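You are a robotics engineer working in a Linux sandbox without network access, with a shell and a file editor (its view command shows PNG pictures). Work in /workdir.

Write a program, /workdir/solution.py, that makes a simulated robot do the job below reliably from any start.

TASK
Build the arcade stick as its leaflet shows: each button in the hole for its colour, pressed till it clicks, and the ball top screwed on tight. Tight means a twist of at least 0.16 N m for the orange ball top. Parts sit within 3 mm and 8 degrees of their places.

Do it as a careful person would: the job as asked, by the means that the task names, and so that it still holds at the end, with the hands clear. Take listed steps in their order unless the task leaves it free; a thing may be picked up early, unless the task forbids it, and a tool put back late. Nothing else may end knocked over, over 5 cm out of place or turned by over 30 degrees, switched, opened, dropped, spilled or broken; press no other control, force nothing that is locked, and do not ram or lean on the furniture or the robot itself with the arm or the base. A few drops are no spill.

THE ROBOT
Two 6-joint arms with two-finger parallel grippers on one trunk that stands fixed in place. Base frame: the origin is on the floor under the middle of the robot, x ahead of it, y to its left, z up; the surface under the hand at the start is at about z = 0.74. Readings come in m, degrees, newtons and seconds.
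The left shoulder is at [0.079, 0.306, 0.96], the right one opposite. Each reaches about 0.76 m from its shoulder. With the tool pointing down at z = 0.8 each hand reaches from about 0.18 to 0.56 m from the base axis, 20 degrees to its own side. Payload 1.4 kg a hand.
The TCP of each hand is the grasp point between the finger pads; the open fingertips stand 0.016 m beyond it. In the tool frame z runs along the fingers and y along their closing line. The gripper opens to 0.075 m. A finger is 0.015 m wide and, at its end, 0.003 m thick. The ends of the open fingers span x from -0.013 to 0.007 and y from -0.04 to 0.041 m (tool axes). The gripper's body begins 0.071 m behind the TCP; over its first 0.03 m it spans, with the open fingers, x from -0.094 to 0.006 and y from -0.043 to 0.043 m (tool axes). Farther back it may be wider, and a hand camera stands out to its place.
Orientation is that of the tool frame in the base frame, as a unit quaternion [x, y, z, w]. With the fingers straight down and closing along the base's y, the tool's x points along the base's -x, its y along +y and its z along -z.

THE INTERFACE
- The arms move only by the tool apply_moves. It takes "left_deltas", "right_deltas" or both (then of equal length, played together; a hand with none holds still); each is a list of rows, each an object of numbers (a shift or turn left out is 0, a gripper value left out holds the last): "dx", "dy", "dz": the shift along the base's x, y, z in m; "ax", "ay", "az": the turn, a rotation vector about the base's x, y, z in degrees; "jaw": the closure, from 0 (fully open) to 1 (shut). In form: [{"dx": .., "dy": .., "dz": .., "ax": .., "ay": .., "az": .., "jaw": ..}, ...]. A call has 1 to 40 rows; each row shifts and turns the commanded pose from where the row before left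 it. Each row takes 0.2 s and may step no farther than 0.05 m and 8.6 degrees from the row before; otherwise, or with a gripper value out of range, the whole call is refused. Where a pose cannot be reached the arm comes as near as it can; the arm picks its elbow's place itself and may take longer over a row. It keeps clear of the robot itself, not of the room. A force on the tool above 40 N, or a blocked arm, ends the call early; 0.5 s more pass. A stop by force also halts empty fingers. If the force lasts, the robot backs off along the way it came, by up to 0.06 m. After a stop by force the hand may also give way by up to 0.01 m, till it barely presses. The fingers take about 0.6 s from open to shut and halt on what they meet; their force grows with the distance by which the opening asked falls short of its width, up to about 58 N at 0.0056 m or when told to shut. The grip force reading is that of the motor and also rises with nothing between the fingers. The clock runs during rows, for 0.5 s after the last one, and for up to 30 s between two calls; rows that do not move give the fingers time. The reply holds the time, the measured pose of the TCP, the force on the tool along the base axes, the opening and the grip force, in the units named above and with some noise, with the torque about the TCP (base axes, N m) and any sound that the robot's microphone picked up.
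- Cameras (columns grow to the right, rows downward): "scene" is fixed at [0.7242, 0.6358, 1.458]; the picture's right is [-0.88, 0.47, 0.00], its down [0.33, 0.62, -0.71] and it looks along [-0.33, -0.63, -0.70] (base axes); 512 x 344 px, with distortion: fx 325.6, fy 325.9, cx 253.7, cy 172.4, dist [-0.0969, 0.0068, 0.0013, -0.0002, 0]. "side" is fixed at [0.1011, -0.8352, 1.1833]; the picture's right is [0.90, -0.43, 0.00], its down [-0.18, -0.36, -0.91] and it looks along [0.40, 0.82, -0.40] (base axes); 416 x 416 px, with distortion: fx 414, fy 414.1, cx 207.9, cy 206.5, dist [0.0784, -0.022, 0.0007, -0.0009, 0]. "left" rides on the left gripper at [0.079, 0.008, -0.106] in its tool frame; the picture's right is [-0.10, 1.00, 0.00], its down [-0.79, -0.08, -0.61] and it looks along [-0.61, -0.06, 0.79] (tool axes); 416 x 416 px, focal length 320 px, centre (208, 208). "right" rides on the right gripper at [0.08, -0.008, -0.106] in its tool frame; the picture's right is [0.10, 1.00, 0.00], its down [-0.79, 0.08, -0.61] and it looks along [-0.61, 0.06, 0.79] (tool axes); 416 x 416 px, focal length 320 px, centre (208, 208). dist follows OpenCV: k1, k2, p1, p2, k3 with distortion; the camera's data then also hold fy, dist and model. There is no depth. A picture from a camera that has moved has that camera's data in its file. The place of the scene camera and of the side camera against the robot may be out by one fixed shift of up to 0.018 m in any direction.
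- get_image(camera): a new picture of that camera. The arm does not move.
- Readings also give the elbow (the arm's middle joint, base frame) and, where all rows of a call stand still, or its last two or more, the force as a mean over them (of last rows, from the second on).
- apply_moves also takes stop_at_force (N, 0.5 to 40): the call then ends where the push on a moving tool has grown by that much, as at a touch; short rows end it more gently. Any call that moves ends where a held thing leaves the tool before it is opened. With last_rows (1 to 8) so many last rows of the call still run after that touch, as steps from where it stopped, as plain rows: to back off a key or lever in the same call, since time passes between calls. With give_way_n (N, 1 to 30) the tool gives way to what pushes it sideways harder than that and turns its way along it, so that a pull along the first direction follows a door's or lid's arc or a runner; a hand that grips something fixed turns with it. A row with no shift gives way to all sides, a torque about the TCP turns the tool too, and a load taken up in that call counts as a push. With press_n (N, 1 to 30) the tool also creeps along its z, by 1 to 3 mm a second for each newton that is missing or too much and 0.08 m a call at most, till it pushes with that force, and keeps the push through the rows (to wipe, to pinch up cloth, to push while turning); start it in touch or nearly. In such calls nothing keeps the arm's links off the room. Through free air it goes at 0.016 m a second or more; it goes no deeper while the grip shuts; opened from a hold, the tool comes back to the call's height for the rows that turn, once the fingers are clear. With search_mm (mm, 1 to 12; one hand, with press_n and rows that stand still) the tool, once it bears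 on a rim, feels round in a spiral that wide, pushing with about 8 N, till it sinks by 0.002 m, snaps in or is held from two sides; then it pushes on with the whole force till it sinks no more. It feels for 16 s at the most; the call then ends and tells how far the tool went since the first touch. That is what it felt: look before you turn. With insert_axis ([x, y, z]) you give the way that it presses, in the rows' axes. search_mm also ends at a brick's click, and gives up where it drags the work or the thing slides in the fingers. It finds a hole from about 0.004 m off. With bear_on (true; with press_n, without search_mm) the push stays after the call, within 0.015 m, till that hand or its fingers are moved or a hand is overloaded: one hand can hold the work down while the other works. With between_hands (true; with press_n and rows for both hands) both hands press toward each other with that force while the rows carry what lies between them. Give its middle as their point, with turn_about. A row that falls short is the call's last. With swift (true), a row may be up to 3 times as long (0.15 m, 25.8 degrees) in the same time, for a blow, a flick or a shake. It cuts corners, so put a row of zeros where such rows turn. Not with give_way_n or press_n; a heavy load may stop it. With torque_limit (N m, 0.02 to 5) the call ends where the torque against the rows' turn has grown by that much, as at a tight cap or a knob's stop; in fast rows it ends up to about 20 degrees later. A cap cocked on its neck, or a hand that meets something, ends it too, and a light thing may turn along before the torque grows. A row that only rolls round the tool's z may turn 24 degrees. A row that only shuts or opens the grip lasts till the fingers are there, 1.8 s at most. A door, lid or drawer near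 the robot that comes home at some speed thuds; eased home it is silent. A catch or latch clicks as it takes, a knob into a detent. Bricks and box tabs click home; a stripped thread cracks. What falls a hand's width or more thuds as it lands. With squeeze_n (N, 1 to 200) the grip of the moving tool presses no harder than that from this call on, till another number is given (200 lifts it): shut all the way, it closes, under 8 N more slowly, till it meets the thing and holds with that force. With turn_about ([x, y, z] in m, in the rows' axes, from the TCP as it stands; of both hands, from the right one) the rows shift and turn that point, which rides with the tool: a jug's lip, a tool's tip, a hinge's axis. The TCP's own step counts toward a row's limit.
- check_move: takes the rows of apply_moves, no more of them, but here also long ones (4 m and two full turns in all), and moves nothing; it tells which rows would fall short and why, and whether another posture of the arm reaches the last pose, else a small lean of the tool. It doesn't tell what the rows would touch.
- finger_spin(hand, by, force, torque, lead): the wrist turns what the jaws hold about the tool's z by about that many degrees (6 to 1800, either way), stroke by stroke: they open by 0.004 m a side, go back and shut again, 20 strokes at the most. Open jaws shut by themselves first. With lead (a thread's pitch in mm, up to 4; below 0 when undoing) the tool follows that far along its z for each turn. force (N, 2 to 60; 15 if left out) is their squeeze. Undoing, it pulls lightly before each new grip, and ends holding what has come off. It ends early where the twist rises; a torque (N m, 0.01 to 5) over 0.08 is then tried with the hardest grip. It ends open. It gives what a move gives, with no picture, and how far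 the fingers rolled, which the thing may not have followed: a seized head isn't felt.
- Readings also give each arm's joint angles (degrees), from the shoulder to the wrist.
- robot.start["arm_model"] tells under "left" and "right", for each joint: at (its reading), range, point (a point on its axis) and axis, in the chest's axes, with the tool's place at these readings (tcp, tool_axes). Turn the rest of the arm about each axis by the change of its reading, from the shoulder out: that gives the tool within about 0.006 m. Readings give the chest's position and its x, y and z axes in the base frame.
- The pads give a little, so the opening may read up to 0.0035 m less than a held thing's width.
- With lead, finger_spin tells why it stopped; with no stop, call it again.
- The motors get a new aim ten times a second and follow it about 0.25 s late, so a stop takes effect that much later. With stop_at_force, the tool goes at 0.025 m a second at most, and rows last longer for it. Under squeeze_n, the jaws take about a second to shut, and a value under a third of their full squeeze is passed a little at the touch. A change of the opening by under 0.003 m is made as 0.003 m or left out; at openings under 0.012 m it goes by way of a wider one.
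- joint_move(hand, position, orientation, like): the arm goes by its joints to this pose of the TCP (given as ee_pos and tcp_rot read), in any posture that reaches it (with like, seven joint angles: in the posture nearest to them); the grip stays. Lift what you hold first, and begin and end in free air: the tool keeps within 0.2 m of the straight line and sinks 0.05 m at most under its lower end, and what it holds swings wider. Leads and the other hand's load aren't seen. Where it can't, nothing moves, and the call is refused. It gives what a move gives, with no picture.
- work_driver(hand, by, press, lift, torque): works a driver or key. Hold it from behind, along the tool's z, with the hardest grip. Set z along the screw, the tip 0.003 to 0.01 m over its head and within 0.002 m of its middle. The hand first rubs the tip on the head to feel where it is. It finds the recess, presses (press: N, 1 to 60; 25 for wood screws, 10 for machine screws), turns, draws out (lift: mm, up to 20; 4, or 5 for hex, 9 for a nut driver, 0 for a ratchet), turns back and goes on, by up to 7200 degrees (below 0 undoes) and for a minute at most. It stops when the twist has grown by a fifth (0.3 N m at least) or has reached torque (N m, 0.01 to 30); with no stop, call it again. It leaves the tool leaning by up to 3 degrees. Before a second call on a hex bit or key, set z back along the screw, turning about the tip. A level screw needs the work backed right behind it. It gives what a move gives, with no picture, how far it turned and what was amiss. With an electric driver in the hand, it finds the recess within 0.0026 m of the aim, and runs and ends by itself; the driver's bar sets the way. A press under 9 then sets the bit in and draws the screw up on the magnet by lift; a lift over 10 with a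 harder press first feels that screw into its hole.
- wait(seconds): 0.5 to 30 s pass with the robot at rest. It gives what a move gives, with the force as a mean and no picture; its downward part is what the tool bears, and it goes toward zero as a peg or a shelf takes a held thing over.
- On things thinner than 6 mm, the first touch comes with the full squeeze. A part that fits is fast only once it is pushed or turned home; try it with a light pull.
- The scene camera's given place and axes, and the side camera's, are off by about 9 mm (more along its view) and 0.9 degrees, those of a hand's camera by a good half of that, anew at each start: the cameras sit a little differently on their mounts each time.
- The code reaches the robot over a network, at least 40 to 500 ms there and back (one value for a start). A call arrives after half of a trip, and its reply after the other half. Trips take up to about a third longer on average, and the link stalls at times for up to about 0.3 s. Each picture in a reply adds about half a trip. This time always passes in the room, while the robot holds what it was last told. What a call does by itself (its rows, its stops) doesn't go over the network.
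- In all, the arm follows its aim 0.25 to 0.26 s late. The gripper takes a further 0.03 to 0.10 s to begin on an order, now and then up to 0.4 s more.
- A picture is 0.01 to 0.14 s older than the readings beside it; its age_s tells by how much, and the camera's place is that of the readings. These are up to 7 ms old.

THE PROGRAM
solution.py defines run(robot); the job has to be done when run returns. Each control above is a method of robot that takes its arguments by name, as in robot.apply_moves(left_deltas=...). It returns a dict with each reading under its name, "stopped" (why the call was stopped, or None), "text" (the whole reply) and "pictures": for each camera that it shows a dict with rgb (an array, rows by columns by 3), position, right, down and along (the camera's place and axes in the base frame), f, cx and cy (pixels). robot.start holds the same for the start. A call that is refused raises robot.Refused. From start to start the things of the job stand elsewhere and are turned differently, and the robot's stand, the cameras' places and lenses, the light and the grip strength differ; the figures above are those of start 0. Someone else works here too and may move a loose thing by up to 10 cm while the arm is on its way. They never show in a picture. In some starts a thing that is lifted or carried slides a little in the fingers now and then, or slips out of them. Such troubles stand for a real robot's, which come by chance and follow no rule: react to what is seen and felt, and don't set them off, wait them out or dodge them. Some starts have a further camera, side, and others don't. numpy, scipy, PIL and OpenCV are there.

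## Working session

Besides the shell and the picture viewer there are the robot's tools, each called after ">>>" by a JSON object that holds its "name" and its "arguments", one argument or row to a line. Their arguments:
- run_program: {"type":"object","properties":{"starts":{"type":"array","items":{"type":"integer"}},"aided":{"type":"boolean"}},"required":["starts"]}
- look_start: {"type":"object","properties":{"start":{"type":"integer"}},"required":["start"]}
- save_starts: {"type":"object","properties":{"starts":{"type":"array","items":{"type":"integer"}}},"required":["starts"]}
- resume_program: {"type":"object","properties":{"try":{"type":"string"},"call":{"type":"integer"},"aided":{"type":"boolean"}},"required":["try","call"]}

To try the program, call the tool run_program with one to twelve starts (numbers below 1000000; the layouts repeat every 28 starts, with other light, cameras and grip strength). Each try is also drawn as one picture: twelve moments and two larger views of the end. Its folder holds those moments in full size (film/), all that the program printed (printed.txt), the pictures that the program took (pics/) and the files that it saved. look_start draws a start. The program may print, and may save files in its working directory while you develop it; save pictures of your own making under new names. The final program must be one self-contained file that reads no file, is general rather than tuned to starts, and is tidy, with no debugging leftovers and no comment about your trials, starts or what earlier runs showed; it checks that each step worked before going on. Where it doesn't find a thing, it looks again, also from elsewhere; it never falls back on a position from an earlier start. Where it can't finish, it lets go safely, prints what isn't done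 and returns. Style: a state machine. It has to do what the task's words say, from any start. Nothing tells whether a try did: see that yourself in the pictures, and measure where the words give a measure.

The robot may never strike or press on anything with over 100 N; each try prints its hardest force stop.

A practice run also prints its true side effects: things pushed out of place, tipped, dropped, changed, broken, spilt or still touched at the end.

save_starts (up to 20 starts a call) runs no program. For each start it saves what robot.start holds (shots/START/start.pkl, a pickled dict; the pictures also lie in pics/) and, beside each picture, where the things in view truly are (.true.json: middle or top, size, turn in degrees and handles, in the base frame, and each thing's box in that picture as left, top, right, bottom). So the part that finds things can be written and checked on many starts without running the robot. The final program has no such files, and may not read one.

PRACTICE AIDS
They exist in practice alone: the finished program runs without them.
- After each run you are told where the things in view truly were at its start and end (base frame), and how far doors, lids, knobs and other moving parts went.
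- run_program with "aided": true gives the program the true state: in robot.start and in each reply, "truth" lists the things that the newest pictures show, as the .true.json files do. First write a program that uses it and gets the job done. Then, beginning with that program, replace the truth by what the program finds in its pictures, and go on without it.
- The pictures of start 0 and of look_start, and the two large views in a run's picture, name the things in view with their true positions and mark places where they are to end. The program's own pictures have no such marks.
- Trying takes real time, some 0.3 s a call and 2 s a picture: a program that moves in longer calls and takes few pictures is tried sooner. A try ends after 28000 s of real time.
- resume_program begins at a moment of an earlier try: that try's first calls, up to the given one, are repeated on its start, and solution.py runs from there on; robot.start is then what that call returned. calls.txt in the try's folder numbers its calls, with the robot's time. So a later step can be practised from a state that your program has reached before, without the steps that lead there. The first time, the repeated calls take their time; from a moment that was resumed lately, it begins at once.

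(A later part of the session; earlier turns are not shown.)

>>> {"name": "run_program", "arguments": {
  "starts": [9,14,16,19,21,24,25,27,7,8,10,11],
  "aided": true
}}

```text
start 9: the program ran to its end; ended at 1655 s after 610 calls; force stops 0; side effects: none; picture: runs/033_start9/film.png
truly, at the start (base frame, m): grey arcade stick case middle [0.515, -0.08, 0.789], turned -90.0 degrees; black shaft cover middle [0.493, 0.109, 0.755], turned 47.0 degrees; white dust washer middle [0.638, 0.173, 0.755], turned -104.0 degrees; wooden palm rest middle [0.57, 0.356, 0.748], turned 170.0 degrees; red arcade button middle [0.303, -0.357, 0.756], turned -168.0 degrees; yellow arcade button middle [0.363, 0.137, 0.756], turned 125.0 degrees; green arcade button middle [0.772, -0.265, 0.756], turned -127.0 degrees; blue arcade button middle [0.687, -0.208, 0.756], turned 122.0 degrees; green arcade button middle [0.462, 0.164, 0.756], turned 80.0 degrees; blue arcade button middle [0.369, -0.09, 0.756], turned -107.0 degrees; red arcade button middle [0.538, -0.268, 0.756], turned -83.0 degrees; yellow arcade button middle [0.367, 0.01, 0.756], turned -99.0 degrees; small white arcade button middle [0.565, -0.355, 0.756], turned 153.0 degrees; small purple arcade button middle [0.313, -0.117, 0.756], turned 176.0 degrees; orange ball top middle [0.667, -0.013, 0.756], turned -91.0 degrees; lever parts board middle [0.611, 0.18, 0.747], turned -104.0 degrees
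truly, at the end (base frame, m): grey arcade stick case middle [0.515, -0.08, 0.789], turned -90.0 degrees; black shaft cover middle [0.529, 0.015, 0.811], turned -157.0 degrees; white dust washer middle [0.529, 0.015, 0.797], turned -123.0 degrees; wooden palm rest middle [0.57, 0.356, 0.748], turned 170.0 degrees; red arcade button middle [0.507, -0.157, 0.791], turned -54.0 degrees; yellow arcade button middle [0.499, -0.198, 0.791], turned 105.0 degrees; green arcade button middle [0.549, -0.157, 0.791], turned -95.0 degrees; blue arcade button middle [0.541, -0.198, 0.791], turned 116.0 degrees; green arcade button middle [0.495, -0.075, 0.791], turned 60.0 degrees; blue arcade button middle [0.507, -0.116, 0.791], turned 136.0 degrees; red arcade button middle [0.537, -0.075, 0.791], turned 12.0 degrees; yellow arcade button middle [0.549, -0.116, 0.791], turned -52.0 degrees; small white arcade button middle [0.592, 0.045, 0.791], turned -168.0 degrees; small purple arcade button middle [0.592, -0.02, 0.791], turned 167.0 degrees; orange ball top middle [0.667, -0.013, 0.756], turned -91.0 degrees; black pickup middle [0.48, -0.54, 0.757], turned -90.0 degrees
Setback: the ball top is out of reach.
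Setback: the ball top is out of reach.
Setback: the ball top is out of reach.
Setback: the ball top is out of reach.
Setback: the ball top is out of reach.
Setback: the ball top is out of reach.
Setback: the ball top is out of reach.
Setback: the ball top is out of reach.
Setback: the ball top is out of reach.
Setback: the ball top is out of reach.
Not done: ball top, palm rest.
calls 608 clock 1654 real 548 setbacks {12: 10} off: ['ball top 165/0', 'palm rest 458/0']; worst of the rest 1.2 []

start 14: the program ran to its end; ended at 1278 s after 549 calls; force stops 0; side effects: none; picture: runs/033_start14/film.png
truly, at the start (base frame, m): grey arcade stick case middle [0.465, -0.13, 0.789], turned -90.0 degrees; black shaft cover middle [0.493, 0.15, 0.747], turned 58.0 degrees; white dust washer middle [0.594, 0.122, 0.755], turned -119.0 degrees; wooden palm rest middle [0.364, 0.29, 0.748], turned 3.0 degrees; red arcade button middle [0.376, -0.419, 0.756], turned -106.0 degrees; yellow arcade button middle [0.414, 0.09, 0.756], turned -102.0 degrees; green arcade button middle [0.623, -0.425, 0.756], turned -7.0 degrees; blue arcade button middle [0.62, -0.09, 0.756], turned -170.0 degrees; green arcade button middle [0.263, 0.039, 0.756], turned 173.0 degrees; blue arcade button middle [0.606, -0.169, 0.756], turned 178.0 degrees; red arcade button middle [0.566, -0.34, 0.756], turned -65.0 degrees; yellow arcade button middle [0.398, 0.176, 0.756], turned -99.0 degrees; small white arcade button middle [0.625, -0.285, 0.756], turned -31.0 degrees; small purple arcade button middle [0.243, -0.029, 0.756], turned -38.0 degrees; orange ball top middle [0.264, -0.094, 0.756], turned -80.0 degrees; black pickup middle [0.43, -0.59, 0.757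], turned -90.0 degrees
truly, at the end (base frame, m): grey arcade stick case middle [0.465, -0.13, 0.789], turned -90.0 degrees; black shaft cover middle [0.48, -0.035, 0.811], turned 153.0 degrees; white dust washer middle [0.479, -0.036, 0.797], turned 93.0 degrees; wooden palm rest middle [0.391, -0.129, 0.804], turned -90.0 degrees; red arcade button middle [0.457, -0.207, 0.791], turned -126.0 degrees; yellow arcade button middle [0.499, -0.166, 0.791], turned 15.0 degrees; green arcade button middle [0.499, -0.207, 0.791], turned 49.0 degrees; blue arcade button middle [0.457, -0.166, 0.791], turned 157.0 degrees; green arcade button middle [0.445, -0.125, 0.791], turned 138.0 degrees; blue arcade button middle [0.491, -0.248, 0.791], turned -154.0 degrees; red arcade button middle [0.487, -0.125, 0.791], turned 38.0 degrees; yellow arcade button middle [0.449, -0.248, 0.791], turned -123.0 degrees; small white arcade button middle [0.542, -0.005, 0.791], turned 0.0 degrees; small purple arcade button middle [0.542, -0.07, 0.791], turned -81.0 degrees; orange ball top middle [0.48, -0.035, 0.845], turned 172.0 degrees; black pickup middle [0.43, -0.59, 0.757], turned -90.0 degrees
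The arcade stick is built.
calls 547 clock 1278 real 531 setbacks {} off: []; worst of the rest 1.4 [[172.0], [173.0], [172.0]]

start 16: the program ran to its end; ended at 1509 s after 622 calls; force stops 0; side effects: none; picture: runs/033_start16/film.png
truly, at the start (base frame, m): grey arcade stick case middle [0.504, 0.02, 0.789], turned 36.0 degrees; black shaft cover middle [0.697, 0.269, 0.755], turned -41.0 degrees; white dust washer middle [0.633, 0.275, 0.755], turned -90.0 degrees; wooden palm rest middle [0.669, 0.504, 0.748], turned -170.0 degrees; red arcade button middle [0.281, -0.307, 0.756], turned 15.0 degrees; yellow arcade button middle [0.607, 0.382, 0.756], turned 23.0 degrees; green arcade button middle [0.323, -0.217, 0.756], turned 153.0 degrees; blue arcade button middle [0.573, -0.281, 0.756], turned 16.0 degrees; green arcade button middle [0.288, 0.362, 0.756], turned 22.0 degrees; blue arcade button middle [0.442, -0.339, 0.756], turned 41.0 degrees; red arcade button middle [0.413, -0.251, 0.756], turned -64.0 degrees; yellow arcade button middle [0.266, 0.163, 0.756], turned 47.0 degrees; small white arcade button middle [0.505, -0.254, 0.756], turned 2.0 degrees; small purple arcade button middle [0.495, 0.391, 0.756], turned -101.0 degrees; orange ball top middle [0.47, 0.248, 0.756], turned 75.0 degrees; black pickup middle [0.48, -0.44, 0.757], turned -90.0 degrees
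truly, at the end (base frame, m): grey arcade stick case middle [0.504, 0.02, 0.789], turned 36.0 degrees; black shaft cover middle [0.418, -0.024, 0.811], turned -138.0 degrees; white dust washer middle [0.418, -0.023, 0.797], turned -129.0 degrees; wooden palm rest middle [0.547, -0.04, 0.804], turned 37.0 degrees; red arcade button middle [0.571, 0.059, 0.791], turned 93.0 degrees; yellow arcade button middle [0.609, 0.077, 0.791], turned -6.0 degrees; green arcade button middle [0.512, 0.001, 0.791], turned 48.0 degrees; blue arcade button middle [0.584, 0.111, 0.791], turned 52.0 degrees; green arcade button middle [0.546, 0.093, 0.791], turned -19.0 degrees; blue arcade button middle [0.538, 0.035, 0.791], turned 106.0 degrees; red arcade button middle [0.487, 0.035, 0.791], turned -35.0 degrees; yellow arcade button middle [0.513, 0.069, 0.791], turned -48.0 degrees; small white arcade button middle [0.358, 0.008, 0.791], turned 41.0 degrees; small purple arcade button middle [0.41, 0.047, 0.791], turned -149.0 degrees; orange ball top middle [0.419, -0.024, 0.845], turned -57.0 degrees; silver pickup middle [0.48, -0.515, 0.757], turned -90.0 degrees
Setback: the left arm stopped in row 9 (left hand): the held thing left the tool; the commanded pose is now the measured one.
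The arcade stick is built.
calls 620 clock 1508 real 592 setbacks {13: 1} off: []; worst of the rest 1.0 [[-58.0], [-58.0], [-57.0]]

start 19: the program ran to its end; ended at 1175 s after 523 calls; force stops 0; side effects: none; picture: runs/033_start19/film.png
truly, at the start (base frame, m): grey arcade stick case middle [0.562, -0.046, 0.789], turned -6.0 degrees; black shaft cover middle [0.677, 0.251, 0.755], turned -147.0 degrees; white dust washer middle [0.707, 0.155, 0.755], turned -89.0 degrees; wooden palm rest middle [0.356, 0.271, 0.748], turned 88.0 degrees; red arcade button middle [0.575, -0.356, 0.756], turned 163.0 degrees; yellow arcade button middle [0.369, 0.104, 0.756], turned -173.0 degrees; green arcade button middle [0.354, -0.099, 0.756], turned -152.0 degrees; blue arcade button middle [0.499, -0.353, 0.756], turned 39.0 degrees; green arcade button middle [0.572, 0.241, 0.756], turned -5.0 degrees; blue arcade button middle [0.434, -0.336, 0.756], turned -58.0 degrees; red arcade button middle [0.705, -0.219, 0.756], turned -60.0 degrees; yellow arcade button middle [0.497, 0.213, 0.756], turned -67.0 degrees; small white arcade button middle [0.34, -0.426, 0.756], turned -128.0 degrees; small purple arcade button middle [0.575, 0.352, 0.756], turned -110.0 degrees; orange ball top middle [0.568, 0.153, 0.756], turned -133.0 degrees
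truly, at the end (base frame, m): grey arcade stick case middle [0.562, -0.046, 0.789], turned -6.0 degrees; black shaft cover middle [0.468, -0.021, 0.811], turned 179.0 degrees; white dust washer middle [0.468, -0.021, 0.797], turned -129.0 degrees; wooden palm rest middle [0.554, -0.12, 0.804], turned -6.0 degrees; red arcade button middle [0.638, -0.062, 0.791], turned -162.0 degrees; yellow arcade button middle [0.678, -0.074, 0.791], turned 157.0 degrees; green arcade button middle [0.555, -0.065, 0.791], turned -156.0 degrees; blue arcade button middle [0.682, -0.032, 0.791], turned 69.0 degrees; green arcade button middle [0.642, -0.02, 0.791], turned -27.0 degrees; blue arcade button middle [0.597, -0.058, 0.791], turned -25.0 degrees; red arcade button middle [0.559, -0.024, 0.791], turned -40.0 degrees; yellow arcade button middle [0.601, -0.016, 0.791], turned -85.0 degrees; small white arcade button middle [0.446, 0.043, 0.791], turned 48.0 degrees; small purple arcade button middle [0.51, 0.037, 0.791], turned -147.0 degrees; orange ball top middle [0.469, -0.021, 0.845], turned -141.0 degrees; black pickup middle [0.53, -0.54, 0.757], turned -90.0 degrees
The arcade stick is built.
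calls 521 clock 1174 real 474 setbacks {} off: []; worst of the rest 1.3 [[-142.0], [-141.0], [-141.0]]

start 21: the program ran to its end; ended at 2406 s after 880 calls; force stops 0; side effects: none; picture: runs/033_start21/film.png
truly, at the start (base frame, m): grey arcade stick case middle [0.365, 0.374, 0.789], turned -41.0 degrees; black shaft cover middle [0.314, 0.648, 0.755], turned -115.0 degrees; white dust washer middle [0.213, 0.618, 0.755], turned -21.0 degrees; wooden palm rest middle [0.168, 0.795, 0.748], turned 38.0 degrees; red arcade button middle [0.535, 0.258, 0.756], turned -37.0 degrees; yellow arcade button middle [0.158, 0.465, 0.756], turned -17.0 degrees; green arcade button middle [0.234, 0.234, 0.756], turned -64.0 degrees; blue arcade button middle [0.432, 0.117, 0.756], turned -94.0 degrees; green arcade button middle [-0.02, 0.569, 0.756], turned -46.0 degrees; blue arcade button middle [0.479, 0.474, 0.756], turned -63.0 degrees; red arcade button middle [0.599, 0.296, 0.756], turned -5.0 degrees; yellow arcade button middle [0.181, 0.309, 0.756], turned 46.0 degrees; small white arcade button middle [0.519, 0.077, 0.756], turned -131.0 degrees; small purple arcade button middle [0.419, 0.56, 0.756], turned 179.0 degrees; orange ball top middle [0.292, 0.552, 0.757], turned 124.0 degrees; lever parts board middle [0.203, 0.592, 0.747], turned -21.0 degrees
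truly, at the end (base frame, m): grey arcade stick case middle [0.365, 0.374, 0.789], turned -41.0 degrees; black shaft cover middle [0.303, 0.448, 0.811], turned -134.0 degrees; white dust washer middle [0.303, 0.448, 0.797], turned 24.0 degrees; wooden palm rest middle [0.168, 0.795, 0.748], turned 38.0 degrees; red arcade button middle [0.375, 0.394, 0.791], turned -75.0 degrees; yellow arcade button middle [0.443, 0.285, 0.791], turned 135.0 degrees; green arcade button middle [0.445, 0.349, 0.791], turned -16.0 degrees; blue arcade button middle [0.386, 0.344, 0.791], turned -53.0 degrees; green arcade button middle [0.348, 0.362, 0.791], turned -138.0 degrees; blue arcade button middle [0.471, 0.316, 0.791], turned -89.0 degrees; red arcade button middle [0.417, 0.317, 0.791], turned 2.0 degrees; yellow arcade button middle [0.414, 0.376, 0.791], turned 24.0 degrees; small white arcade button middle [0.321, 0.514, 0.791], turned -168.0 degrees; small purple arcade button middle [0.37, 0.472, 0.791], turned 174.0 degrees; orange ball top middle [0.379, 0.631, 0.757], turned -68.0 degrees; lever parts board middle [0.203, 0.592, 0.747], turned -21.0 degrees
Setback: the fingers have missed the yellow button.
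Setback: the dust washer does not go in.
Setback: the ball top does not go in.
Setback: the ball top does not go in.
Setback: the ball top does not go in.
Setback: the ball top does not go in.
Setback: the ball top does not go in.
Setback: the ball top does not go in.
Setback: the ball top does not go in.
Setback: the ball top does not go in.
Setback: the ball top does not go in.
Setback: the ball top does not go in.
Not done: ball top, palm rest.
calls 878 clock 2406 real 883 setbacks {3: 1, 11: 1, 12: 10} off: ['ball top 217/89', 'palm rest 503/0']; worst of the rest 1.1 []

start 24: the program ran to its end; ended at 1438 s after 612 calls; force stops 0; side effects: none; picture: runs/033_start24/film.png
truly, at the start (base frame, m): grey arcade stick case middle [0.512, -0.124, 0.789], turned -93.0 degrees; black shaft cover middle [0.518, 0.265, 0.755], turned -85.0 degrees; white dust washer middle [0.633, 0.125, 0.755], turned -90.0 degrees; wooden palm rest middle [0.308, 0.196, 0.748], turned 142.0 degrees; red arcade button middle [0.674, -0.174, 0.756], turned -40.0 degrees; yellow arcade button middle [0.363, 0.004, 0.756], turned -47.0 degrees; green arcade button middle [0.25, -0.28, 0.756], turned -135.0 degrees; blue arcade button middle [0.562, -0.388, 0.756], turned -127.0 degrees; green arcade button middle [0.664, 0.234, 0.756], turned -90.0 degrees; blue arcade button middle [0.423, -0.442, 0.756], turned 173.0 degrees; red arcade button middle [0.359, -0.329, 0.756], turned 17.0 degrees; yellow arcade button middle [0.713, 0.095, 0.756], turned -149.0 degrees; small white arcade button middle [0.427, -0.371, 0.756], turned -147.0 degrees; small purple arcade button middle [0.662, -0.02, 0.756], turned 99.0 degrees; orange ball top middle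 [0.485, 0.146, 0.756], turned -37.0 degrees; black pickup middle [0.48, -0.59, 0.757], turned -90.0 degrees
truly, at the end (base frame, m): grey arcade stick case middle [0.49, -0.15, 0.789], turned -85.0 degrees; black shaft cover middle [0.497, -0.054, 0.811], turned -106.0 degrees; white dust washer middle [0.497, -0.055, 0.797], turned -128.0 degrees; wooden palm rest middle [0.416, -0.156, 0.804], turned 95.0 degrees; red arcade button middle [0.512, -0.143, 0.791], turned -30.0 degrees; yellow arcade button middle [0.527, -0.183, 0.791], turned 138.0 degrees; green arcade button middle [0.531, -0.224, 0.791], turned 122.0 degrees; blue arcade button middle [0.526, -0.265, 0.791], turned -69.0 degrees; green arcade button middle [0.47, -0.147, 0.791], turned -129.0 degrees; blue arcade button middle [0.485, -0.186, 0.791], turned 175.0 degrees; red arcade button middle [0.489, -0.227, 0.791], turned 25.0 degrees; yellow arcade button middle [0.484, -0.269, 0.791], turned 174.0 degrees; small white arcade button middle [0.557, -0.019, 0.791], turned -97.0 degrees; small purple arcade button middle [0.562, -0.084, 0.791], turned 101.0 degrees; orange ball top middle [0.498, -0.054, 0.845], turned -54.0 degrees; black pickup middle [0.48, -0.59, 0.757], turned -90.0 degrees
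Setback: the purple button is not where it was seen.
The arcade stick is built.
calls 610 clock 1437 real 569 setbacks {1: 1} off: []; worst of the rest 1.4 [[-51.0], [-54.0], [-54.0]]

start 25: the program ran to its end; ended at 1317 s after 565 calls; force stops 0; side effects: none; picture: runs/033_start25/film.png
truly, at the start (base frame, m): grey arcade stick case middle [0.501, -0.023, 0.789], turned -92.0 degrees; black shaft cover middle [0.56, 0.187, 0.755], turned -111.0 degrees; white dust washer middle [0.677, 0.223, 0.755], turned -98.0 degrees; wooden palm rest middle [0.39, 0.383, 0.748], turned 95.0 degrees; red arcade button middle [0.681, -0.218, 0.756], turned 4.0 degrees; yellow arcade button middle [0.464, 0.365, 0.756], turned -42.0 degrees; green arcade button middle [0.541, -0.256, 0.756], turned -46.0 degrees; blue arcade button middle [0.687, -0.123, 0.756], turned 12.0 degrees; green arcade button middle [0.324, -0.05, 0.756], turned -84.0 degrees; blue arcade button middle [0.317, -0.18, 0.756], turned 173.0 degrees; red arcade button middle [0.414, -0.269, 0.756], turned 4.0 degrees; yellow arcade button middle [0.351, 0.17, 0.756], turned 47.0 degrees; small white arcade button middle [0.532, -0.373, 0.756], turned 164.0 degrees; small purple arcade button middle [0.55, 0.273, 0.756], turned -124.0 degrees; orange ball top middle [0.666, -0.015, 0.756], turned 51.0 degrees
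truly, at the end (base frame, m): grey arcade stick case middle [0.479, -0.011, 0.789], turned -83.0 degrees; black shaft cover middle [0.482, 0.086, 0.811], turned -127.0 degrees; white dust washer middle [0.481, 0.086, 0.797], turned -115.0 degrees; wooden palm rest middle [0.405, -0.019, 0.804], turned -83.0 degrees; red arcade button middle [0.5, -0.003, 0.791], turned 30.0 degrees; yellow arcade button middle [0.477, -0.13, 0.791], turned -89.0 degrees; green arcade button middle [0.522, -0.083, 0.791], turned -87.0 degrees; blue arcade button middle [0.519, -0.125, 0.791], turned 7.0 degrees; green arcade button middle [0.458, -0.008, 0.791], turned 14.0 degrees; blue arcade button middle [0.475, -0.047, 0.791], turned 112.0 degrees; red arcade button middle [0.48, -0.088, 0.791], turned -40.0 degrees; yellow arcade button middle [0.517, -0.042, 0.791], turned 41.0 degrees; small white arcade button middle [0.54, 0.123, 0.791], turned -145.0 degrees; small purple arcade button middle [0.548, 0.058, 0.791], turned -139.0 degrees; orange ball top middle [0.482, 0.085, 0.845], turned -26.0 degrees; black pickup middle [0.48, -0.49, 0.757], turned -90.0 degrees
The arcade stick is built.
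calls 563 clock 1317 real 540 setbacks {} off: []; worst of the rest 1.6 [[-27.0], [-26.0]]

start 27: the program ran to its end; ended at 1279 s after 544 calls; force stops 0; side effects: none; picture: runs/033_start27/film.png
truly, at the start (base frame, m): grey arcade stick case middle [0.529, -0.187, 0.789], turned 86.0 degrees; black shaft cover middle [0.389, 0.081, 0.755], turned 125.0 degrees; white dust washer middle [0.61, 0.089, 0.755], turned -87.0 degrees; wooden palm rest middle [0.48, 0.277, 0.748], turned 172.0 degrees; red arcade button middle [0.259, -0.35, 0.756], turned -15.0 degrees; yellow arcade button middle [0.263, 0.066, 0.756], turned 171.0 degrees; green arcade button middle [0.671, -0.418, 0.756], turned -58.0 degrees; blue arcade button middle [0.334, -0.234, 0.756], turned -176.0 degrees; green arcade button middle [0.32, 0.078, 0.756], turned 110.0 degrees; blue arcade button middle [0.473, -0.446, 0.756], turned -152.0 degrees; red arcade button middle [0.329, -0.163, 0.756], turned 161.0 degrees; yellow arcade button middle [0.297, 0.144, 0.756], turned 173.0 degrees; small white arcade button middle [0.392, -0.411, 0.756], turned -116.0 degrees; small purple arcade button middle [0.379, -0.107, 0.756], turned -38.0 degrees; orange ball top middle [0.376, -0.003, 0.756], turned -118.0 degrees; lever parts board middle [0.582, 0.087, 0.747], turned -87.0 degrees
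truly, at the end (base frame, m): grey arcade stick case middle [0.529, -0.187, 0.789], turned 86.0 degrees; black shaft cover middle [0.508, -0.281, 0.811], turned 129.0 degrees; white dust washer middle [0.508, -0.28, 0.797], turned -88.0 degrees; wooden palm rest middle [0.602, -0.191, 0.804], turned -94.0 degrees; red arcade button middle [0.542, -0.11, 0.791], turned 128.0 degrees; yellow arcade button middle [0.497, -0.148, 0.791], turned 180.0 degrees; green arcade button middle [0.548, -0.193, 0.791], turned -34.0 degrees; blue arcade button middle [0.51, -0.067, 0.791], turned 102.0 degrees; green arcade button middle [0.5, -0.108, 0.791], turned 139.0 degrees; blue arcade button middle [0.539, -0.151, 0.791], turned -84.0 degrees; red arcade button middle [0.506, -0.19, 0.791], turned 140.0 degrees; yellow arcade button middle [0.552, -0.07, 0.791], turned 141.0 degrees; small white arcade button middle [0.444, -0.306, 0.791], turned -87.0 degrees; small purple arcade button middle [0.448, -0.241, 0.791], turned -32.0 degrees; orange ball top middle [0.508, -0.28, 0.845], turned -178.0 degrees; black pickup middle [0.43, -0.59, 0.757], turned -90.0 degrees
Setback: the white button is not where it was seen.
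The arcade stick is built.
calls 542 clock 1279 real 515 setbacks {0: 1} off: []; worst of the rest 1.5 [[-179.0], [-178.0], [-178.0]]

start 7: the program ran to its end; ended at 1238 s after 539 calls; force stops 0; side effects: none; picture: runs/033_start7/film.png
truly, at the start (base frame, m): grey arcade stick case middle [0.465, -0.03, 0.789], turned -90.0 degrees; black shaft cover middle [0.58, 0.318, 0.747], turned -166.0 degrees; white dust washer middle [0.616, 0.241, 0.755], turned -81.0 degrees; wooden palm rest middle [0.282, 0.257, 0.748], turned -86.0 degrees; red arcade button middle [0.307, -0.122, 0.756], turned 150.0 degrees; yellow arcade button middle [0.295, 0.08, 0.756], turned -13.0 degrees; green arcade button middle [0.572, -0.258, 0.756], turned -62.0 degrees; blue arcade button middle [0.361, -0.346, 0.756], turned -136.0 degrees; green arcade button middle [0.505, 0.358, 0.756], turned -104.0 degrees; blue arcade button middle [0.632, -0.165, 0.756], turned 131.0 degrees; red arcade button middle [0.48, -0.36, 0.756], turned 30.0 degrees; yellow arcade button middle [0.427, 0.403, 0.756], turned -173.0 degrees; small white arcade button middle [0.394, -0.26, 0.756], turned 23.0 degrees; small purple arcade button middle [0.637, -0.092, 0.756], turned -64.0 degrees; orange ball top middle [0.61, -0.009, 0.756], turned -3.0 degrees; black pickup middle [0.43, -0.49, 0.757], turned -90.0 degrees
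truly, at the end (base frame, m): grey arcade stick case middle [0.465, -0.03, 0.789], turned -90.0 degrees; black shaft cover middle [0.48, 0.065, 0.811], turned 43.0 degrees; white dust washer middle [0.48, 0.066, 0.797], turned 55.0 degrees; wooden palm rest middle [0.391, -0.03, 0.804], turned -90.0 degrees; red arcade button middle [0.487, -0.025, 0.791], turned 143.0 degrees; yellow arcade button middle [0.499, -0.066, 0.791], turned 65.0 degrees; green arcade button middle [0.499, -0.107, 0.791], turned -24.0 degrees; blue arcade button middle [0.457, -0.066, 0.791], turned -161.0 degrees; green arcade button middle [0.445, -0.025, 0.791], turned 112.0 degrees; blue arcade button middle [0.491, -0.148, 0.791], turned 137.0 degrees; red arcade button middle [0.457, -0.107, 0.791], turned -6.0 degrees; yellow arcade button middle [0.449, -0.148, 0.791], turned 120.0 degrees; small white arcade button middle [0.542, 0.095, 0.791], turned 53.0 degrees; small purple arcade button middle [0.542, 0.03, 0.791], turned -81.0 degrees; orange ball top middle [0.48, 0.065, 0.845], turned -17.0 degrees; black pickup middle [0.43, -0.49, 0.757], turned -90.0 degrees
The arcade stick is built.
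calls 537 clock 1238 real 507 setbacks {} off: []; worst of the rest 1.0 [[-17.0], [-16.0], [-17.0]]

start 8: the program ran to its end; ended at 1277 s after 539 calls; force stops 0; side effects: none; picture: runs/033_start8/film.png
truly, at the start (base frame, m): grey arcade stick case middle [0.465, -0.08, 0.789], turned -90.0 degrees; black shaft cover middle [0.65, 0.166, 0.755], turned -39.0 degrees; white dust washer middle [0.583, 0.175, 0.755], turned -90.0 degrees; wooden palm rest middle [0.551, 0.367, 0.748], turned 103.0 degrees; red arcade button middle [0.356, -0.381, 0.756], turned 122.0 degrees; yellow arcade button middle [0.248, -0.046, 0.756], turned -74.0 degrees; green arcade button middle [0.431, -0.368, 0.756], turned 29.0 degrees; blue arcade button middle [0.566, -0.296, 0.756], turned 177.0 degrees; green arcade button middle [0.433, 0.115, 0.756], turned -35.0 degrees; blue arcade button middle [0.298, -0.29, 0.756], turned 154.0 degrees; red arcade button middle [0.362, -0.285, 0.756], turned 75.0 degrees; yellow arcade button middle [0.22, 0.034, 0.756], turned -51.0 degrees; small white arcade button middle [0.629, -0.234, 0.756], turned -142.0 degrees; small purple arcade button middle [0.407, 0.261, 0.756], turned 116.0 degrees; orange ball top middle [0.634, -0.154, 0.756], turned -95.0 degrees; black pickup middle [0.43, -0.54, 0.757], turned -90.0 degrees
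truly, at the end (base frame, m): grey arcade stick case middle [0.465, -0.08, 0.789], turned -90.0 degrees; black shaft cover middle [0.48, 0.015, 0.811], turned -59.0 degrees; white dust washer middle [0.48, 0.016, 0.797], turned -125.0 degrees; wooden palm rest middle [0.391, -0.079, 0.804], turned 90.0 degrees; red arcade button middle [0.457, -0.157, 0.791], turned 179.0 degrees; yellow arcade button middle [0.499, -0.116, 0.791], turned -61.0 degrees; green arcade button middle [0.499, -0.157, 0.791], turned 98.0 degrees; blue arcade button middle [0.491, -0.198, 0.791], turned -97.0 degrees; green arcade button middle [0.445, -0.075, 0.791], turned -79.0 degrees; blue arcade button middle [0.457, -0.116, 0.791], turned 124.0 degrees; red arcade button middle [0.487, -0.075, 0.791], turned 45.0 degrees; yellow arcade button middle [0.449, -0.198, 0.791], turned -64.0 degrees; small white arcade button middle [0.542, 0.045, 0.791], turned -116.0 degrees; small purple arcade button middle [0.542, -0.02, 0.791], turned 89.0 degrees; orange ball top middle [0.48, 0.015, 0.845], turned -72.0 degrees; black pickup middle [0.43, -0.54, 0.757], turned -90.0 degrees
The arcade stick is built.
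calls 537 clock 1276 real 512 setbacks {} off: []; worst of the rest 1.1 [[-73.0], [-72.0], [-72.0]]

start 10: the program ran to its end; ended at 1233 s after 528 calls; force stops 0; side effects: none; picture: runs/033_start10/film.png
truly, at the start (base frame, m): grey arcade stick case middle [0.37, -0.136, 0.789], turned 3.0 degrees; black shaft cover middle [0.562, 0.023, 0.755], turned -62.0 degrees; white dust washer middle [0.538, 0.179, 0.755], turned -93.0 degrees; wooden palm rest middle [0.59, 0.338, 0.748], turned 177.0 degrees; red arcade button middle [0.57, -0.33, 0.756], turned -150.0 degrees; yellow arcade button middle [0.568, -0.041, 0.756], turned 61.0 degrees; green arcade button middle [0.494, -0.29, 0.756], turned 86.0 degrees; blue arcade button middle [0.399, -0.358, 0.756], turned 62.0 degrees; green arcade button middle [0.381, 0.21, 0.756], turned 18.0 degrees; blue arcade button middle [0.367, -0.44, 0.756], turned -42.0 degrees; red arcade button middle [0.619, -0.162, 0.756], turned 104.0 degrees; yellow arcade button middle [0.636, -0.051, 0.756], turned 51.0 degrees; small white arcade button middle [0.343, -0.306, 0.756], turned 105.0 degrees; small purple arcade button middle [0.498, 0.036, 0.756], turned 150.0 degrees; orange ball top middle [0.409, 0.014, 0.756], turned -179.0 degrees; black pickup middle [0.48, -0.54, 0.757], turned -90.0 degrees
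truly, at the end (base frame, m): grey arcade stick case middle [0.37, -0.136, 0.789], turned 3.0 degrees; black shaft cover middle [0.274, -0.126, 0.811], turned -99.0 degrees; white dust washer middle [0.274, -0.126, 0.797], turned 12.0 degrees; wooden palm rest middle [0.375, -0.21, 0.804], turned -176.0 degrees; red arcade button middle [0.447, -0.139, 0.791], turned -98.0 degrees; yellow arcade button middle [0.404, -0.1, 0.791], turned 65.0 degrees; green arcade button middle [0.445, -0.097, 0.791], turned 107.0 degrees; blue arcade button middle [0.486, -0.103, 0.791], turned 37.0 degrees; green arcade button middle [0.366, -0.156, 0.791], turned -22.0 degrees; blue arcade button middle [0.407, -0.142, 0.791], turned 32.0 degrees; red arcade button middle [0.364, -0.114, 0.791], turned 122.0 degrees; yellow arcade button middle [0.489, -0.145, 0.791], turned 26.0 degrees; small white arcade button middle [0.241, -0.066, 0.791], turned 152.0 degrees; small purple arcade button middle [0.306, -0.063, 0.791], turned 22.0 degrees; orange ball top middle [0.274, -0.127, 0.845], turned 129.0 degrees; black pickup middle [0.48, -0.54, 0.757], turned -90.0 degrees
The arcade stick is built.
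calls 526 clock 1232 real 498 setbacks {} off: []; worst of the rest 1.2 [[128.0], [128.0], [129.0]]

start 11: the program ran to its end; ended at 1458 s after 570 calls; force stops 0; side effects: none; picture: runs/033_start11/film.png
truly, at the start (base frame, m): grey arcade stick case middle [0.482, -0.118, 0.789], turned -175.0 degrees; black shaft cover middle [0.397, 0.103, 0.755], turned -126.0 degrees; white dust washer middle [0.599, 0.181, 0.755], turned -81.0 degrees; wooden palm rest middle [0.355, 0.339, 0.748], turned -176.0 degrees; red arcade button middle [0.479, -0.337, 0.756], turned 56.0 degrees; yellow arcade button middle [0.446, 0.053, 0.756], turned -165.0 degrees; green arcade button middle [0.504, -0.27, 0.756], turned 43.0 degrees; blue arcade button middle [0.313, -0.309, 0.756], turned -179.0 degrees; green arcade button middle [0.552, 0.042, 0.756], turned 83.0 degrees; blue arcade button middle [0.383, -0.303, 0.756], turned -16.0 degrees; red arcade button middle [0.619, -0.308, 0.756], turned -18.0 degrees; yellow arcade button middle [0.393, 0.174, 0.756], turned -47.0 degrees; small white arcade button middle [0.284, -0.391, 0.756], turned -167.0 degrees; small purple arcade button middle [0.297, 0.074, 0.756], turned -111.0 degrees; orange ball top middle [0.359, 0.056, 0.756], turned 106.0 degrees; black pickup middle [0.43, -0.54, 0.757], turned -90.0 degrees
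truly, at the end (base frame, m): grey arcade stick case middle [0.482, -0.119, 0.789], turned -175.0 degrees; black shaft cover middle [0.579, -0.126, 0.811], turned -171.0 degrees; white dust washer middle [0.578, -0.125, 0.797], turned -43.0 degrees; wooden palm rest middle [0.476, -0.045, 0.804], turned -176.0 degrees; red arcade button middle [0.489, -0.14, 0.791], turned 151.0 degrees; yellow arcade button middle [0.449, -0.155, 0.791], turned 173.0 degrees; green arcade button middle [0.408, -0.159, 0.791], turned 63.0 degrees; blue arcade button middle [0.446, -0.113, 0.791], turned -129.0 degrees; green arcade button middle [0.486, -0.098, 0.791], turned 64.0 degrees; blue arcade button middle [0.367, -0.154, 0.791], turned 12.0 degrees; red arcade button middle [0.405, -0.117, 0.791], turned 26.0 degrees; yellow arcade button middle [0.363, -0.112, 0.791], turned -81.0 degrees; small white arcade button middle [0.613, -0.185, 0.791], turned -102.0 degrees; small purple arcade button middle [0.548, -0.19, 0.791], turned -153.0 degrees; orange ball top middle [0.578, -0.126, 0.845], turned 77.0 degrees; black pickup middle [0.43, -0.54, 0.757], turned -90.0 degrees
Setback: the dust washer does not go in.
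The arcade stick is built.
calls 568 clock 1457 real 550 setbacks {11: 1} off: []; worst of the rest 1.4 [[80.0], [75.0], [77.0]]
```

```bash
cd /workdir && cat src/m3_plan.py src/m4_bench.py
```

```text
# ---------------------------------------------------------------------------------------------
# Keeping clear of things

def finger_surface():
    """Points on a finger (mm), each with the room that it needs."""
    points = []
    for z in (16, 10, 3, -5, -14, -24, -36, -50, -64):
        far = np.interp(z, (-70, -20, 10, 16), (-64, -30.3, -11, -7))
        thick = np.interp(z, (-50, -28, -16, 8, 16), (23, 14.5, 8.6, 3.8, 3))
        room = np.interp(z, (-50, 3), (5, 0))
        for t in np.linspace(0, 1, int((6.5 - far) / (7 + room * 2)) + 2):
            x = 6.5 + t * (far - 6.5)
            points.append((x, thick + t * (min(thick, 6) - thick), z, room))
            if t in (0, 1):
                points.append((x, 0, z, room))
    return np.array(points)


FINGER_SURFACE = finger_surface()
FINGER_ROOM = 12 * MM      # by which the fingers open wider than a part
BODY_BALLS = np.array([(x, y, -94, 33) for x in (-72, -44, -16) for y in (-28, 28)]
                      + [(-44, 0, -135, 55), (20, 0, -120, 14), (45, 0, -116, 12), (62, 0, -112, 11)]) * MM


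def hand_balls(arm, opening):
    """Balls (x, y, z, radius) in the tool's frame that cover the hand and its camera."""
    fingers = [np.c_[points, FINGER_SURFACE[:, 3] * MM]
               for points in finger_points(FINGER_SURFACE[:, :3], opening)]
    return np.vstack(fingers + [BODY_BALLS, np.r_[arm.given_mount[:3, 3], 11 * MM]])


def link_balls(arm, q):
    """Balls along the forearm and the wrist, for a stack of joint readings."""
    elbow, forearm, wrist = np.moveaxis(arm.chain.joint_places(q), -2, 0)
    places = np.stack([elbow + t * (forearm - elbow) for t in np.linspace(0, 1, 5)] + [wrist], -2)
    return places, np.full(6, 55 * MM)


def clearance(arm, q, balls, solids, limit=20 * MM):
    """For each of a stack of joint readings, the least room between arm and things, up to limit."""
    links, link_radii = link_balls(arm, q)
    points = np.concatenate([carry(arm.true_pose(q), balls[:, :3]), links], 1).reshape(-1, 3)
    radii = np.tile(np.r_[balls[:, 3], link_radii], len(q))
    room = np.minimum(points[:, 2] - radii - TABLE, limit)
    low, high = (points.T.astype(np.float32, 'C') + np.float32(sign * (radii + limit)) for sign in (-1, 1))
    lowest, highest = low.min(1, initial=np.inf), high.max(1, initial=-np.inf)
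    for solid in solids:
        first, last = np.float32(solid.bounds)
        if (lowest < last).all() and (highest > first).all():
            near = np.flatnonzero(((low < last[:, None]) & (high > first[:, None])).all(0))
            room[near] = np.minimum(room[near], solid.distance(points[near]) - radii[near])
    return room.reshape(len(q), len(balls) + len(link_radii)).min(1)


def apart(first, last):
    """How far the hand moves, at the most, between joint readings."""
    return abs(last - first) @ [0.6, 0.6, 0.4, 0.25, 0.2, 0.12]


def between(first, last, spacing):
    """Joint readings from first (left out) to last, no farther apart than spacing."""
    return np.linspace(first, last, int(apart(first, last) / spacing) + 2)[1:]


def detours(arm, q):
    """Joint readings by which a path may leave q: lifted, high up, then ever farther at random."""
    pose = arm.true_pose(q)
    outward = unit((pose[:3, 3] - arm.chain.base) * [1, 1, 0])
    lifts = np.array([(40, 0), (40, 40), (80, 20), (80, 80), (0, 60), (130, 130)]) * MM
    high = tool_pose(arm.chain.base + 0.3 * outward + UP, bearing(outward), 10 * DEG)
    steps = np.random.default_rng(0).normal(np.r_[0.7 * UP, 0, 0, 0], 1, (50, 6))
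    steps *= np.repeat([60 * MM, 15 * DEG], 3) * np.linspace(0.3, 1.5, len(steps))[:, None]
    return arm.joints_for(np.array([*rigid(np.eye(3), lifts @ [UP, -outward]) @ pose, high,
                                    *displaced(pose, steps)]))


def find_path(arm, start, goal, balls, solids, margin):
    """Joint readings that lead from start to goal, clear of all things by the margin; or None."""
    ends = np.array([start, goal])
    spare = clearance(arm, ends, balls, solids) - 1.5 * MM

    def free(first, last):
        steps = between(first, last, 12 * MM)
        needed = (spare + apart(steps[:, None], ends) / 8).min(1, initial=margin)
        return (clearance(arm, steps, balls, solids) >= needed).all()

    def route_to(q, routes):
        nearest = sorted(routes, key=lambda route: apart(route[-1], q))[:4]
        return next((route for route in nearest if free(route[-1], q)), None)

    def corners():
        trees = [[start]], [[goal]]
        for pair in zip(detours(arm, start), detours(arm, goal)):
            for k, q in enumerate(pair):
                if arm.slack(q) > DEG and (own := route_to(q, trees[k])):
                    trees[k].append(own + [q])
                    if other := route_to(q, trees[1 - k]):
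                        return (own + [q] + other[::-1])[::1 - 2 * k]
        return None

    route = [start, goal] if free(start, goal) else corners()
    if route is None:
        return None
    path = []
    while len(route) > 1:
        skip = next((k for k in range(len(route) - 1, 1, -1) if free(route[0], route[k])), 1)
        path += list(between(route[0], route[skip], 2.5 * margin))
        route = route[skip:]


def vantages(arm, balls, solids, target, nearest, count, seed):
    """Tool poses, unlike each other, from which the camera sees the target from close by."""
    rng, n = np.random.default_rng(seed), 4000
    headings = bearing(target - arm.chain.base) + rng.uniform(-80, 80, n) * DEG
    tools = (tool_pose(np.zeros(3), headings, rng.uniform(-35, 40, n) * DEG)
             @ turn('x', rng.uniform(-15, 15, n) * DEG))
    cameras, distances = tools @ arm.mount(), nearest + rng.uniform(0, 0.6, n) ** 2
    aims = unit(cameras[:, :3, 2] - 0.3 * cameras[:, :3, 1])
    tools[:, :3, 3] = (target + rng.normal(size=(n, 3)) * [1, 1, 0] * distances[:, None] / 10
                       - aims * distances[:, None] - cameras[:, :3, 3])
    q = arm.joints_for(tools)
    good = np.flatnonzero((arm.slack(q) > 4 * DEG) & (aims[:, 2] < -0.4))
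    nearest_first, good = good[np.argsort(distances[good])], []
    for batch in np.array_split(nearest_first, len(nearest_first) // 400 + 1) if len(nearest_first) else []:
        batch = batch[clearance(arm, q[batch], balls, solids, 40 * MM) > 35 * MM]
        rays = target - aims[batch, None] * np.linspace(35 * MM, distances[batch], 10).T[..., None]
        good += list(batch[np.min([solid.distance(rays) for solid in solids], (0, 2)) > 0])
        if len(good) > 120:
            break
    if not good:
        return []
    q = q[good] * [3, 2, 2, 1, 1.5, 0.7]
    chosen = [length(q - q.mean(0)).argmin()]
    while len(chosen) < min(count, len(q)):
        chosen.append(length(q[:, None] - q[chosen]).min(1).argmax())
    return list(tools[good][chosen])


# ---------------------------------------------------------------------------------------------
# Choosing how to move a part

HOVER = 50 * MM
TRANSFER_COST = 5.0
HEADING_STEP = 4 * DEG


def on_table(pose):
    return pose[..., 2, 3] < TABLE + CASE_HEIGHT - 12 * MM


def on_rails(washer):
    return abs(washer[2, 3] - TABLE - RAILS_HEIGHT) < 6 * MM


def way_up(tool):
    """The direction in which the hand comes to a part and leaves: over the case, straight up."""
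    return unit(UP - tool[..., :3, 2] * on_table(tool)[..., None])


def posture_costs(arm, tools, opening, solids, care=0.0):
    """What speaks against each of a stack of tool poses; care is the extra weight of their lean."""
    costs = np.full(len(tools), np.inf)
    index = np.flatnonzero(tilt_of(tools) > np.pi - 64 * DEG)
    if len(index):
        index = index[arm.slack(arm.joints_for(tools[index])) > DEG]
    if not len(index):
        return costs
    rises = way_up(tools[index]) * np.array([0, 0.4, 1])[:, None, None] * HOVER
    q = arm.joints_for(rigid(np.eye(3), rises) @ tools[index])
    slack = arm.slack(q).min(0)
    room = clearance(arm, q.reshape(-1, 6), hand_balls(arm, opening), solids, 12 * MM).reshape(3, -1).min(0)
    lean = np.pi - tilt_of(tools[index])
    costs[index] = (3 * np.maximum(1 - slack / (8 * DEG), 0) ** 2 + 8 * (1 - room / (12 * MM)) ** 2
                    + (lean / (40 * DEG)) ** 2 + care * (lean / (30 * DEG)) ** 2
                    + ((q[0, :, 4] - np.pi / 2) / (45 * DEG)) ** 2 + (q[0, :, 5] / (100 * DEG)) ** 2
                    + np.where((room < -0.5 * MM) | (slack < 0), np.inf, 0))
    for pose in arm.shunned:
        costs += 6 * (length(step_between(pose, tools) / np.repeat([30 * MM, 20 * DEG], 3)) < 1)
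    return costs


def holding_costs(arm, shape, pose, solids, care=0.0):
    """For each grasp, what speaks against holding a part so at this pose, and the tool's pose."""
    racked = shape is WASHER and on_rails(pose)
    if isinstance(shape, Turned) and not racked:
        favoured = UP if 45 * DEG < tilt_of(pose) < 135 * DEG else pose[:3, 3] - arm.chain.base
        pose = pose @ turn('z', bearing(favoured @ pose[:3, :3]))
    slants = shape.slants if on_table(pose) else np.zeros(1)
    slanted = shift(*shape.middle) @ turn('x', slants) @ shift(*-shape.middle)
    tools = ((pose @ shape.likes)[:, None] @ slanted).reshape(-1, 1, 4, 4) @ shape.grasps
    costs = posture_costs(arm, tools.reshape(-1, 4, 4), shape.width + FINGER_ROOM, solids, care)
    costs = costs.reshape(tools.shape[:2]) + np.tile(abs(slants) / (2 * DEG), len(shape.likes))[:, None]
    if racked:         # the pads must not pinch the rails' corners along with the washer
        costs += np.maximum(abs(tools[..., :2, 1] @ pose[:2, :2]) @ RAILS_HALF - 16 * MM, 0) / (0.2 * MM)
    best = costs.argmin(0), np.arange(len(shape.grasps))
    return costs[best], tools[best]


def grasp_costs(arm, shape):
    """What speaks against each grasp, wherever the part is."""
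    balls = hand_balls(arm, shape.width + FINGER_ROOM)
    room = [solid.distance(carry(shape.grasps, balls[:, :3])) - balls[:, 3] for solid in shape.solids(np.eye(4))]
    return np.where(np.min(room, (0, 2)) > 0, shape.grasp_costs, np.inf)


@dataclass
class Transfer:
    """One arm takes a part with the tool at a pose, and brings it to a spot or else to its seat."""
    cost: float
    arm: Arm
    take: np.ndarray
    spot: np.ndarray


def plan_transfer(arms, step, pose, seat, find_spots, solids, direct=True):
    """The first transfer on the cheapest way from where a part is to its seat.

    The way may lead over spots: poses at which the part is set down and taken anew. Unless
    direct is true, it has to lead over one at which the part stands upright.
    """
    shape = step.shape

    def options(pose, care=0.0):
        costs, tools = zip(*(holding_costs(arm, shape, pose, solids, care) for arm in arms))
        return np.concatenate(costs), np.concatenate(tools)

    taking, takes = options(pose)
    grasping = np.concatenate([grasp_costs(arm, shape) for arm in arms])
    seating = options(seat, step.care)[0] + grasping
    onward, goals = seating + (0 if direct else np.inf), np.full(len(seating), -1)
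    spots = find_spots() if (taking + onward).min() > taking.min() + seating.min() + TRANSFER_COST + 1 else []
    if spots:
        resting = np.array([options(spot)[0] for spot in spots])
        trusted = np.array([[direct or tilt_of(spot) < DEG] for spot in spots])
        for _ in range(3):
            remaining = (resting + np.where(trusted, np.minimum(seating, onward), onward)).min(1)
            by_spot = resting + grasping + TRANSFER_COST + remaining[:, None]
            better = by_spot.min(0) < onward
            onward[better], goals[better] = by_spot.min(0)[better], by_spot.argmin(0)[better]
    k = (taking + onward).argmin()
    return Transfer(taking[k] + onward[k], arms[k // len(shape.grasps)], takes[k],
                    spots[goals[k]] if goals[k] >= 0 else None)


def plan_delivery(arm, part, goals, solids, care=0.0):
    """The best pose of the tool at which the part that it holds is at one of the goals; or None."""
    likes = part.shape.likes
    if isinstance(part.shape, Turned):
        likes = (likes[:, None] @ turn('z', np.arange(5) * 3 * DEG)).reshape(-1, 4, 4)
    tools = (np.reshape(goals, (-1, 1, 4, 4)) @ likes @ invert(part.guess.pose)).reshape(-1, 4, 4)
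    costs = posture_costs(arm, tools, part.shape.width + FINGER_ROOM, solids, care)
    return tools[costs.argmin()] if np.isfinite(costs).any() else None


def tools_about(arm, point, beyond, pitches):
    """Tool poses (pitches x headings, clockwise) that have a point so far beyond their TCP."""
    headings = bearing(point - arm.chain.base) + np.arange(27, -28, -1) * HEADING_STEP
    return tool_pose(point, headings, np.array(pitches)[:, None] * DEG) @ shift(z=-beyond)


def plan_touch(arms, point, beyond, opening, solids):
    """The arm and the tool's pose, as upright as may be, with which to get at a point; or None.

    The first of the arms is preferred.
    """
    plans = []
    for arm in arms:
        tools = tools_about(arm, point, beyond, range(-30, 61, 5))[:, ::3].reshape(-1, 4, 4)
        costs = posture_costs(arm, tools, opening, solids, care=2) + 2 * (arm is not arms[0])
        plans += [(costs.min(), arm, tools[costs.argmin()])] * bool(np.isfinite(costs).any())
    return min(plans, key=lambda plan: plan[0])[1:] if plans else None


def plan_stroke(arms, centre, opening, solids):
    """The arm and the tool's poses for the best clockwise stroke round a ball; or None."""
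    plans = []
    for arm in arms:
        for tools in tools_about(arm, centre, 7 * MM, range(-12, 50, 6)):
            costs = posture_costs(arm, tools, opening, solids)
            runs, _ = ndimage.label(costs < 5.5)
            run = runs == np.bincount(runs, runs > 0).argmax()
            if runs.any() and run.sum() > 8:
                plans.append((min(run.sum(), 40) / (2 + costs[run].mean()), arm, tools[run][-40:]))
    return max(plans, key=lambda plan: plan[0])[1:] if plans else None


def dragged(case, way):
    """About where the case ends when it is slid over the table by its shaft."""
    for _ in range(8):
        lever = case[:3, :2] @ STICK
        spin = np.cross(lever, way / 8) / (0.125 ** 2 + lever @ lever)
        case = displaced(case, np.r_[way / 8 - np.cross(spin, lever), spin])
    return case

# ---------------------------------------------------------------------------------------------
# The job, and what is known about the things on the table

@dataclass
class Step:
    """A step of the leaflet. Heights are those of the part's foot above the case's top."""
    name: str
    shape: Shape
    place: np.ndarray
    home: float
    rims: tuple            # the heights at which the part has to slip into or over something
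    release: float         # the height at which it is let go
    care: float            # how much a leaning tool is to be avoided
    leeway: float = 0.0    # how far it stays short of home till it is pressed or screwed

    def seat(self, case, height=None):
        return case @ shift(*self.place, self.home if height is None else height)


def button_step(colour, shape, place):
    return Step(f'{colour} button', shape, place, -21 * MM, (0.0,), -10 * MM, 1.0, MM)


SHAFT_TIP, SHAFT_SHOULDER = 42 * MM, 32 * MM
STEPS = (
    [button_step(*step) for step in zip(('white', 'purple'), [SMALL_BUTTON] * 2, SMALL_HOLES)]
    + [button_step(colour, BIG_BUTTON, place) for colour, place in zip(
        ('red', 'yellow', 'green', 'blue', 'green', 'blue', 'red', 'yellow'), BIG_HOLES)]
    + [Step('shaft cover', COVER, STICK, 0.0, (SHAFT_TIP, SHAFT_SHOULDER), 12 * MM, 4.0),
       Step('dust washer', WASHER, STICK, 0.0, (COVER.height,), 12 * MM, 4.0),
       Step('ball top', BALL, STICK, SHAFT_SHOULDER, (SHAFT_TIP,), 36 * MM, 4.0, 5 * MM),
       Step('palm rest', REST, PEGS.mean(0), 0.0, (6 * MM,), 0.0, 2.0)])
SHAPES = {step.name: step.shape for step in STEPS}


@dataclass(eq=False)
class Part:
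    name: str
    shape: Shape
    guess: Guess
    studied: bool = False      # whether it has been looked at from close by where it lies

    @property
    def place(self):
        return carry(self.guess.pose, self.shape.middle[None])[0]


ARM_BASES = np.array([(0.06, 0.3), (0.06, -0.3)])
PLATFORM = block(np.eye(4), (-0.11, -0.43, 0.80), (0.165, 0.43, 0.877))
ROBOT_BODY = ([PLATFORM, drum(shift(-0.08), 0.05, 0.87, 1.6)]
              + [drum(shift(*base), 0.05, 0.87, 1.0) for base in ARM_BASES])


class Bench:
    """The case, the parts fitted to it, the loose parts and whatever else is in the way."""

    def __init__(self):
        self.case, self.fitted, self.loose = None, [], []
        self.terrain = self.rack = None       # the rack is the washer's pose on its rails

    @property
    def steps(self):
        """The steps that are still to do."""
        return STEPS[len(self.fitted):]

    def missing(self):
        """The names of the parts that are needed and whose places are not known."""
        needed = Counter(step.name for step in self.steps)
        return list((needed - Counter(part.name for part in self.loose)).elements())

    def with_case(self, case):
        other = copy.copy(self)
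        other.case = case
        return other

    def on_case(self):
        """Solids of what stands on the case."""
        solids = [drum(self.case @ shift(*STICK), 4.5 * MM, 0, SHAFT_TIP)]
        solids += [drum(self.case @ shift(*peg), 4 * MM, 0, 8 * MM) for peg in PEGS]
        return solids + [solid for step in self.fitted
                         for solid in step.shape.solids(step.seat(self.case))]

    def case_solid(self):
        return block(self.case, np.r_[-CASE_HALF, -CASE_HEIGHT], np.r_[CASE_HALF, 0])

    def things(self, without=None):
        """Solids of the things of the job."""
        solids = [solid for part in self.loose if part is not without
                  for solid in part.shape.solids(part.guess.pose)]
        return solids if self.case is None else solids + [self.case_solid()] + self.on_case()

    def solids(self, without=None):
        return self.things(without) + ROBOT_BODY + [self.terrain] * (self.terrain is not None)
```

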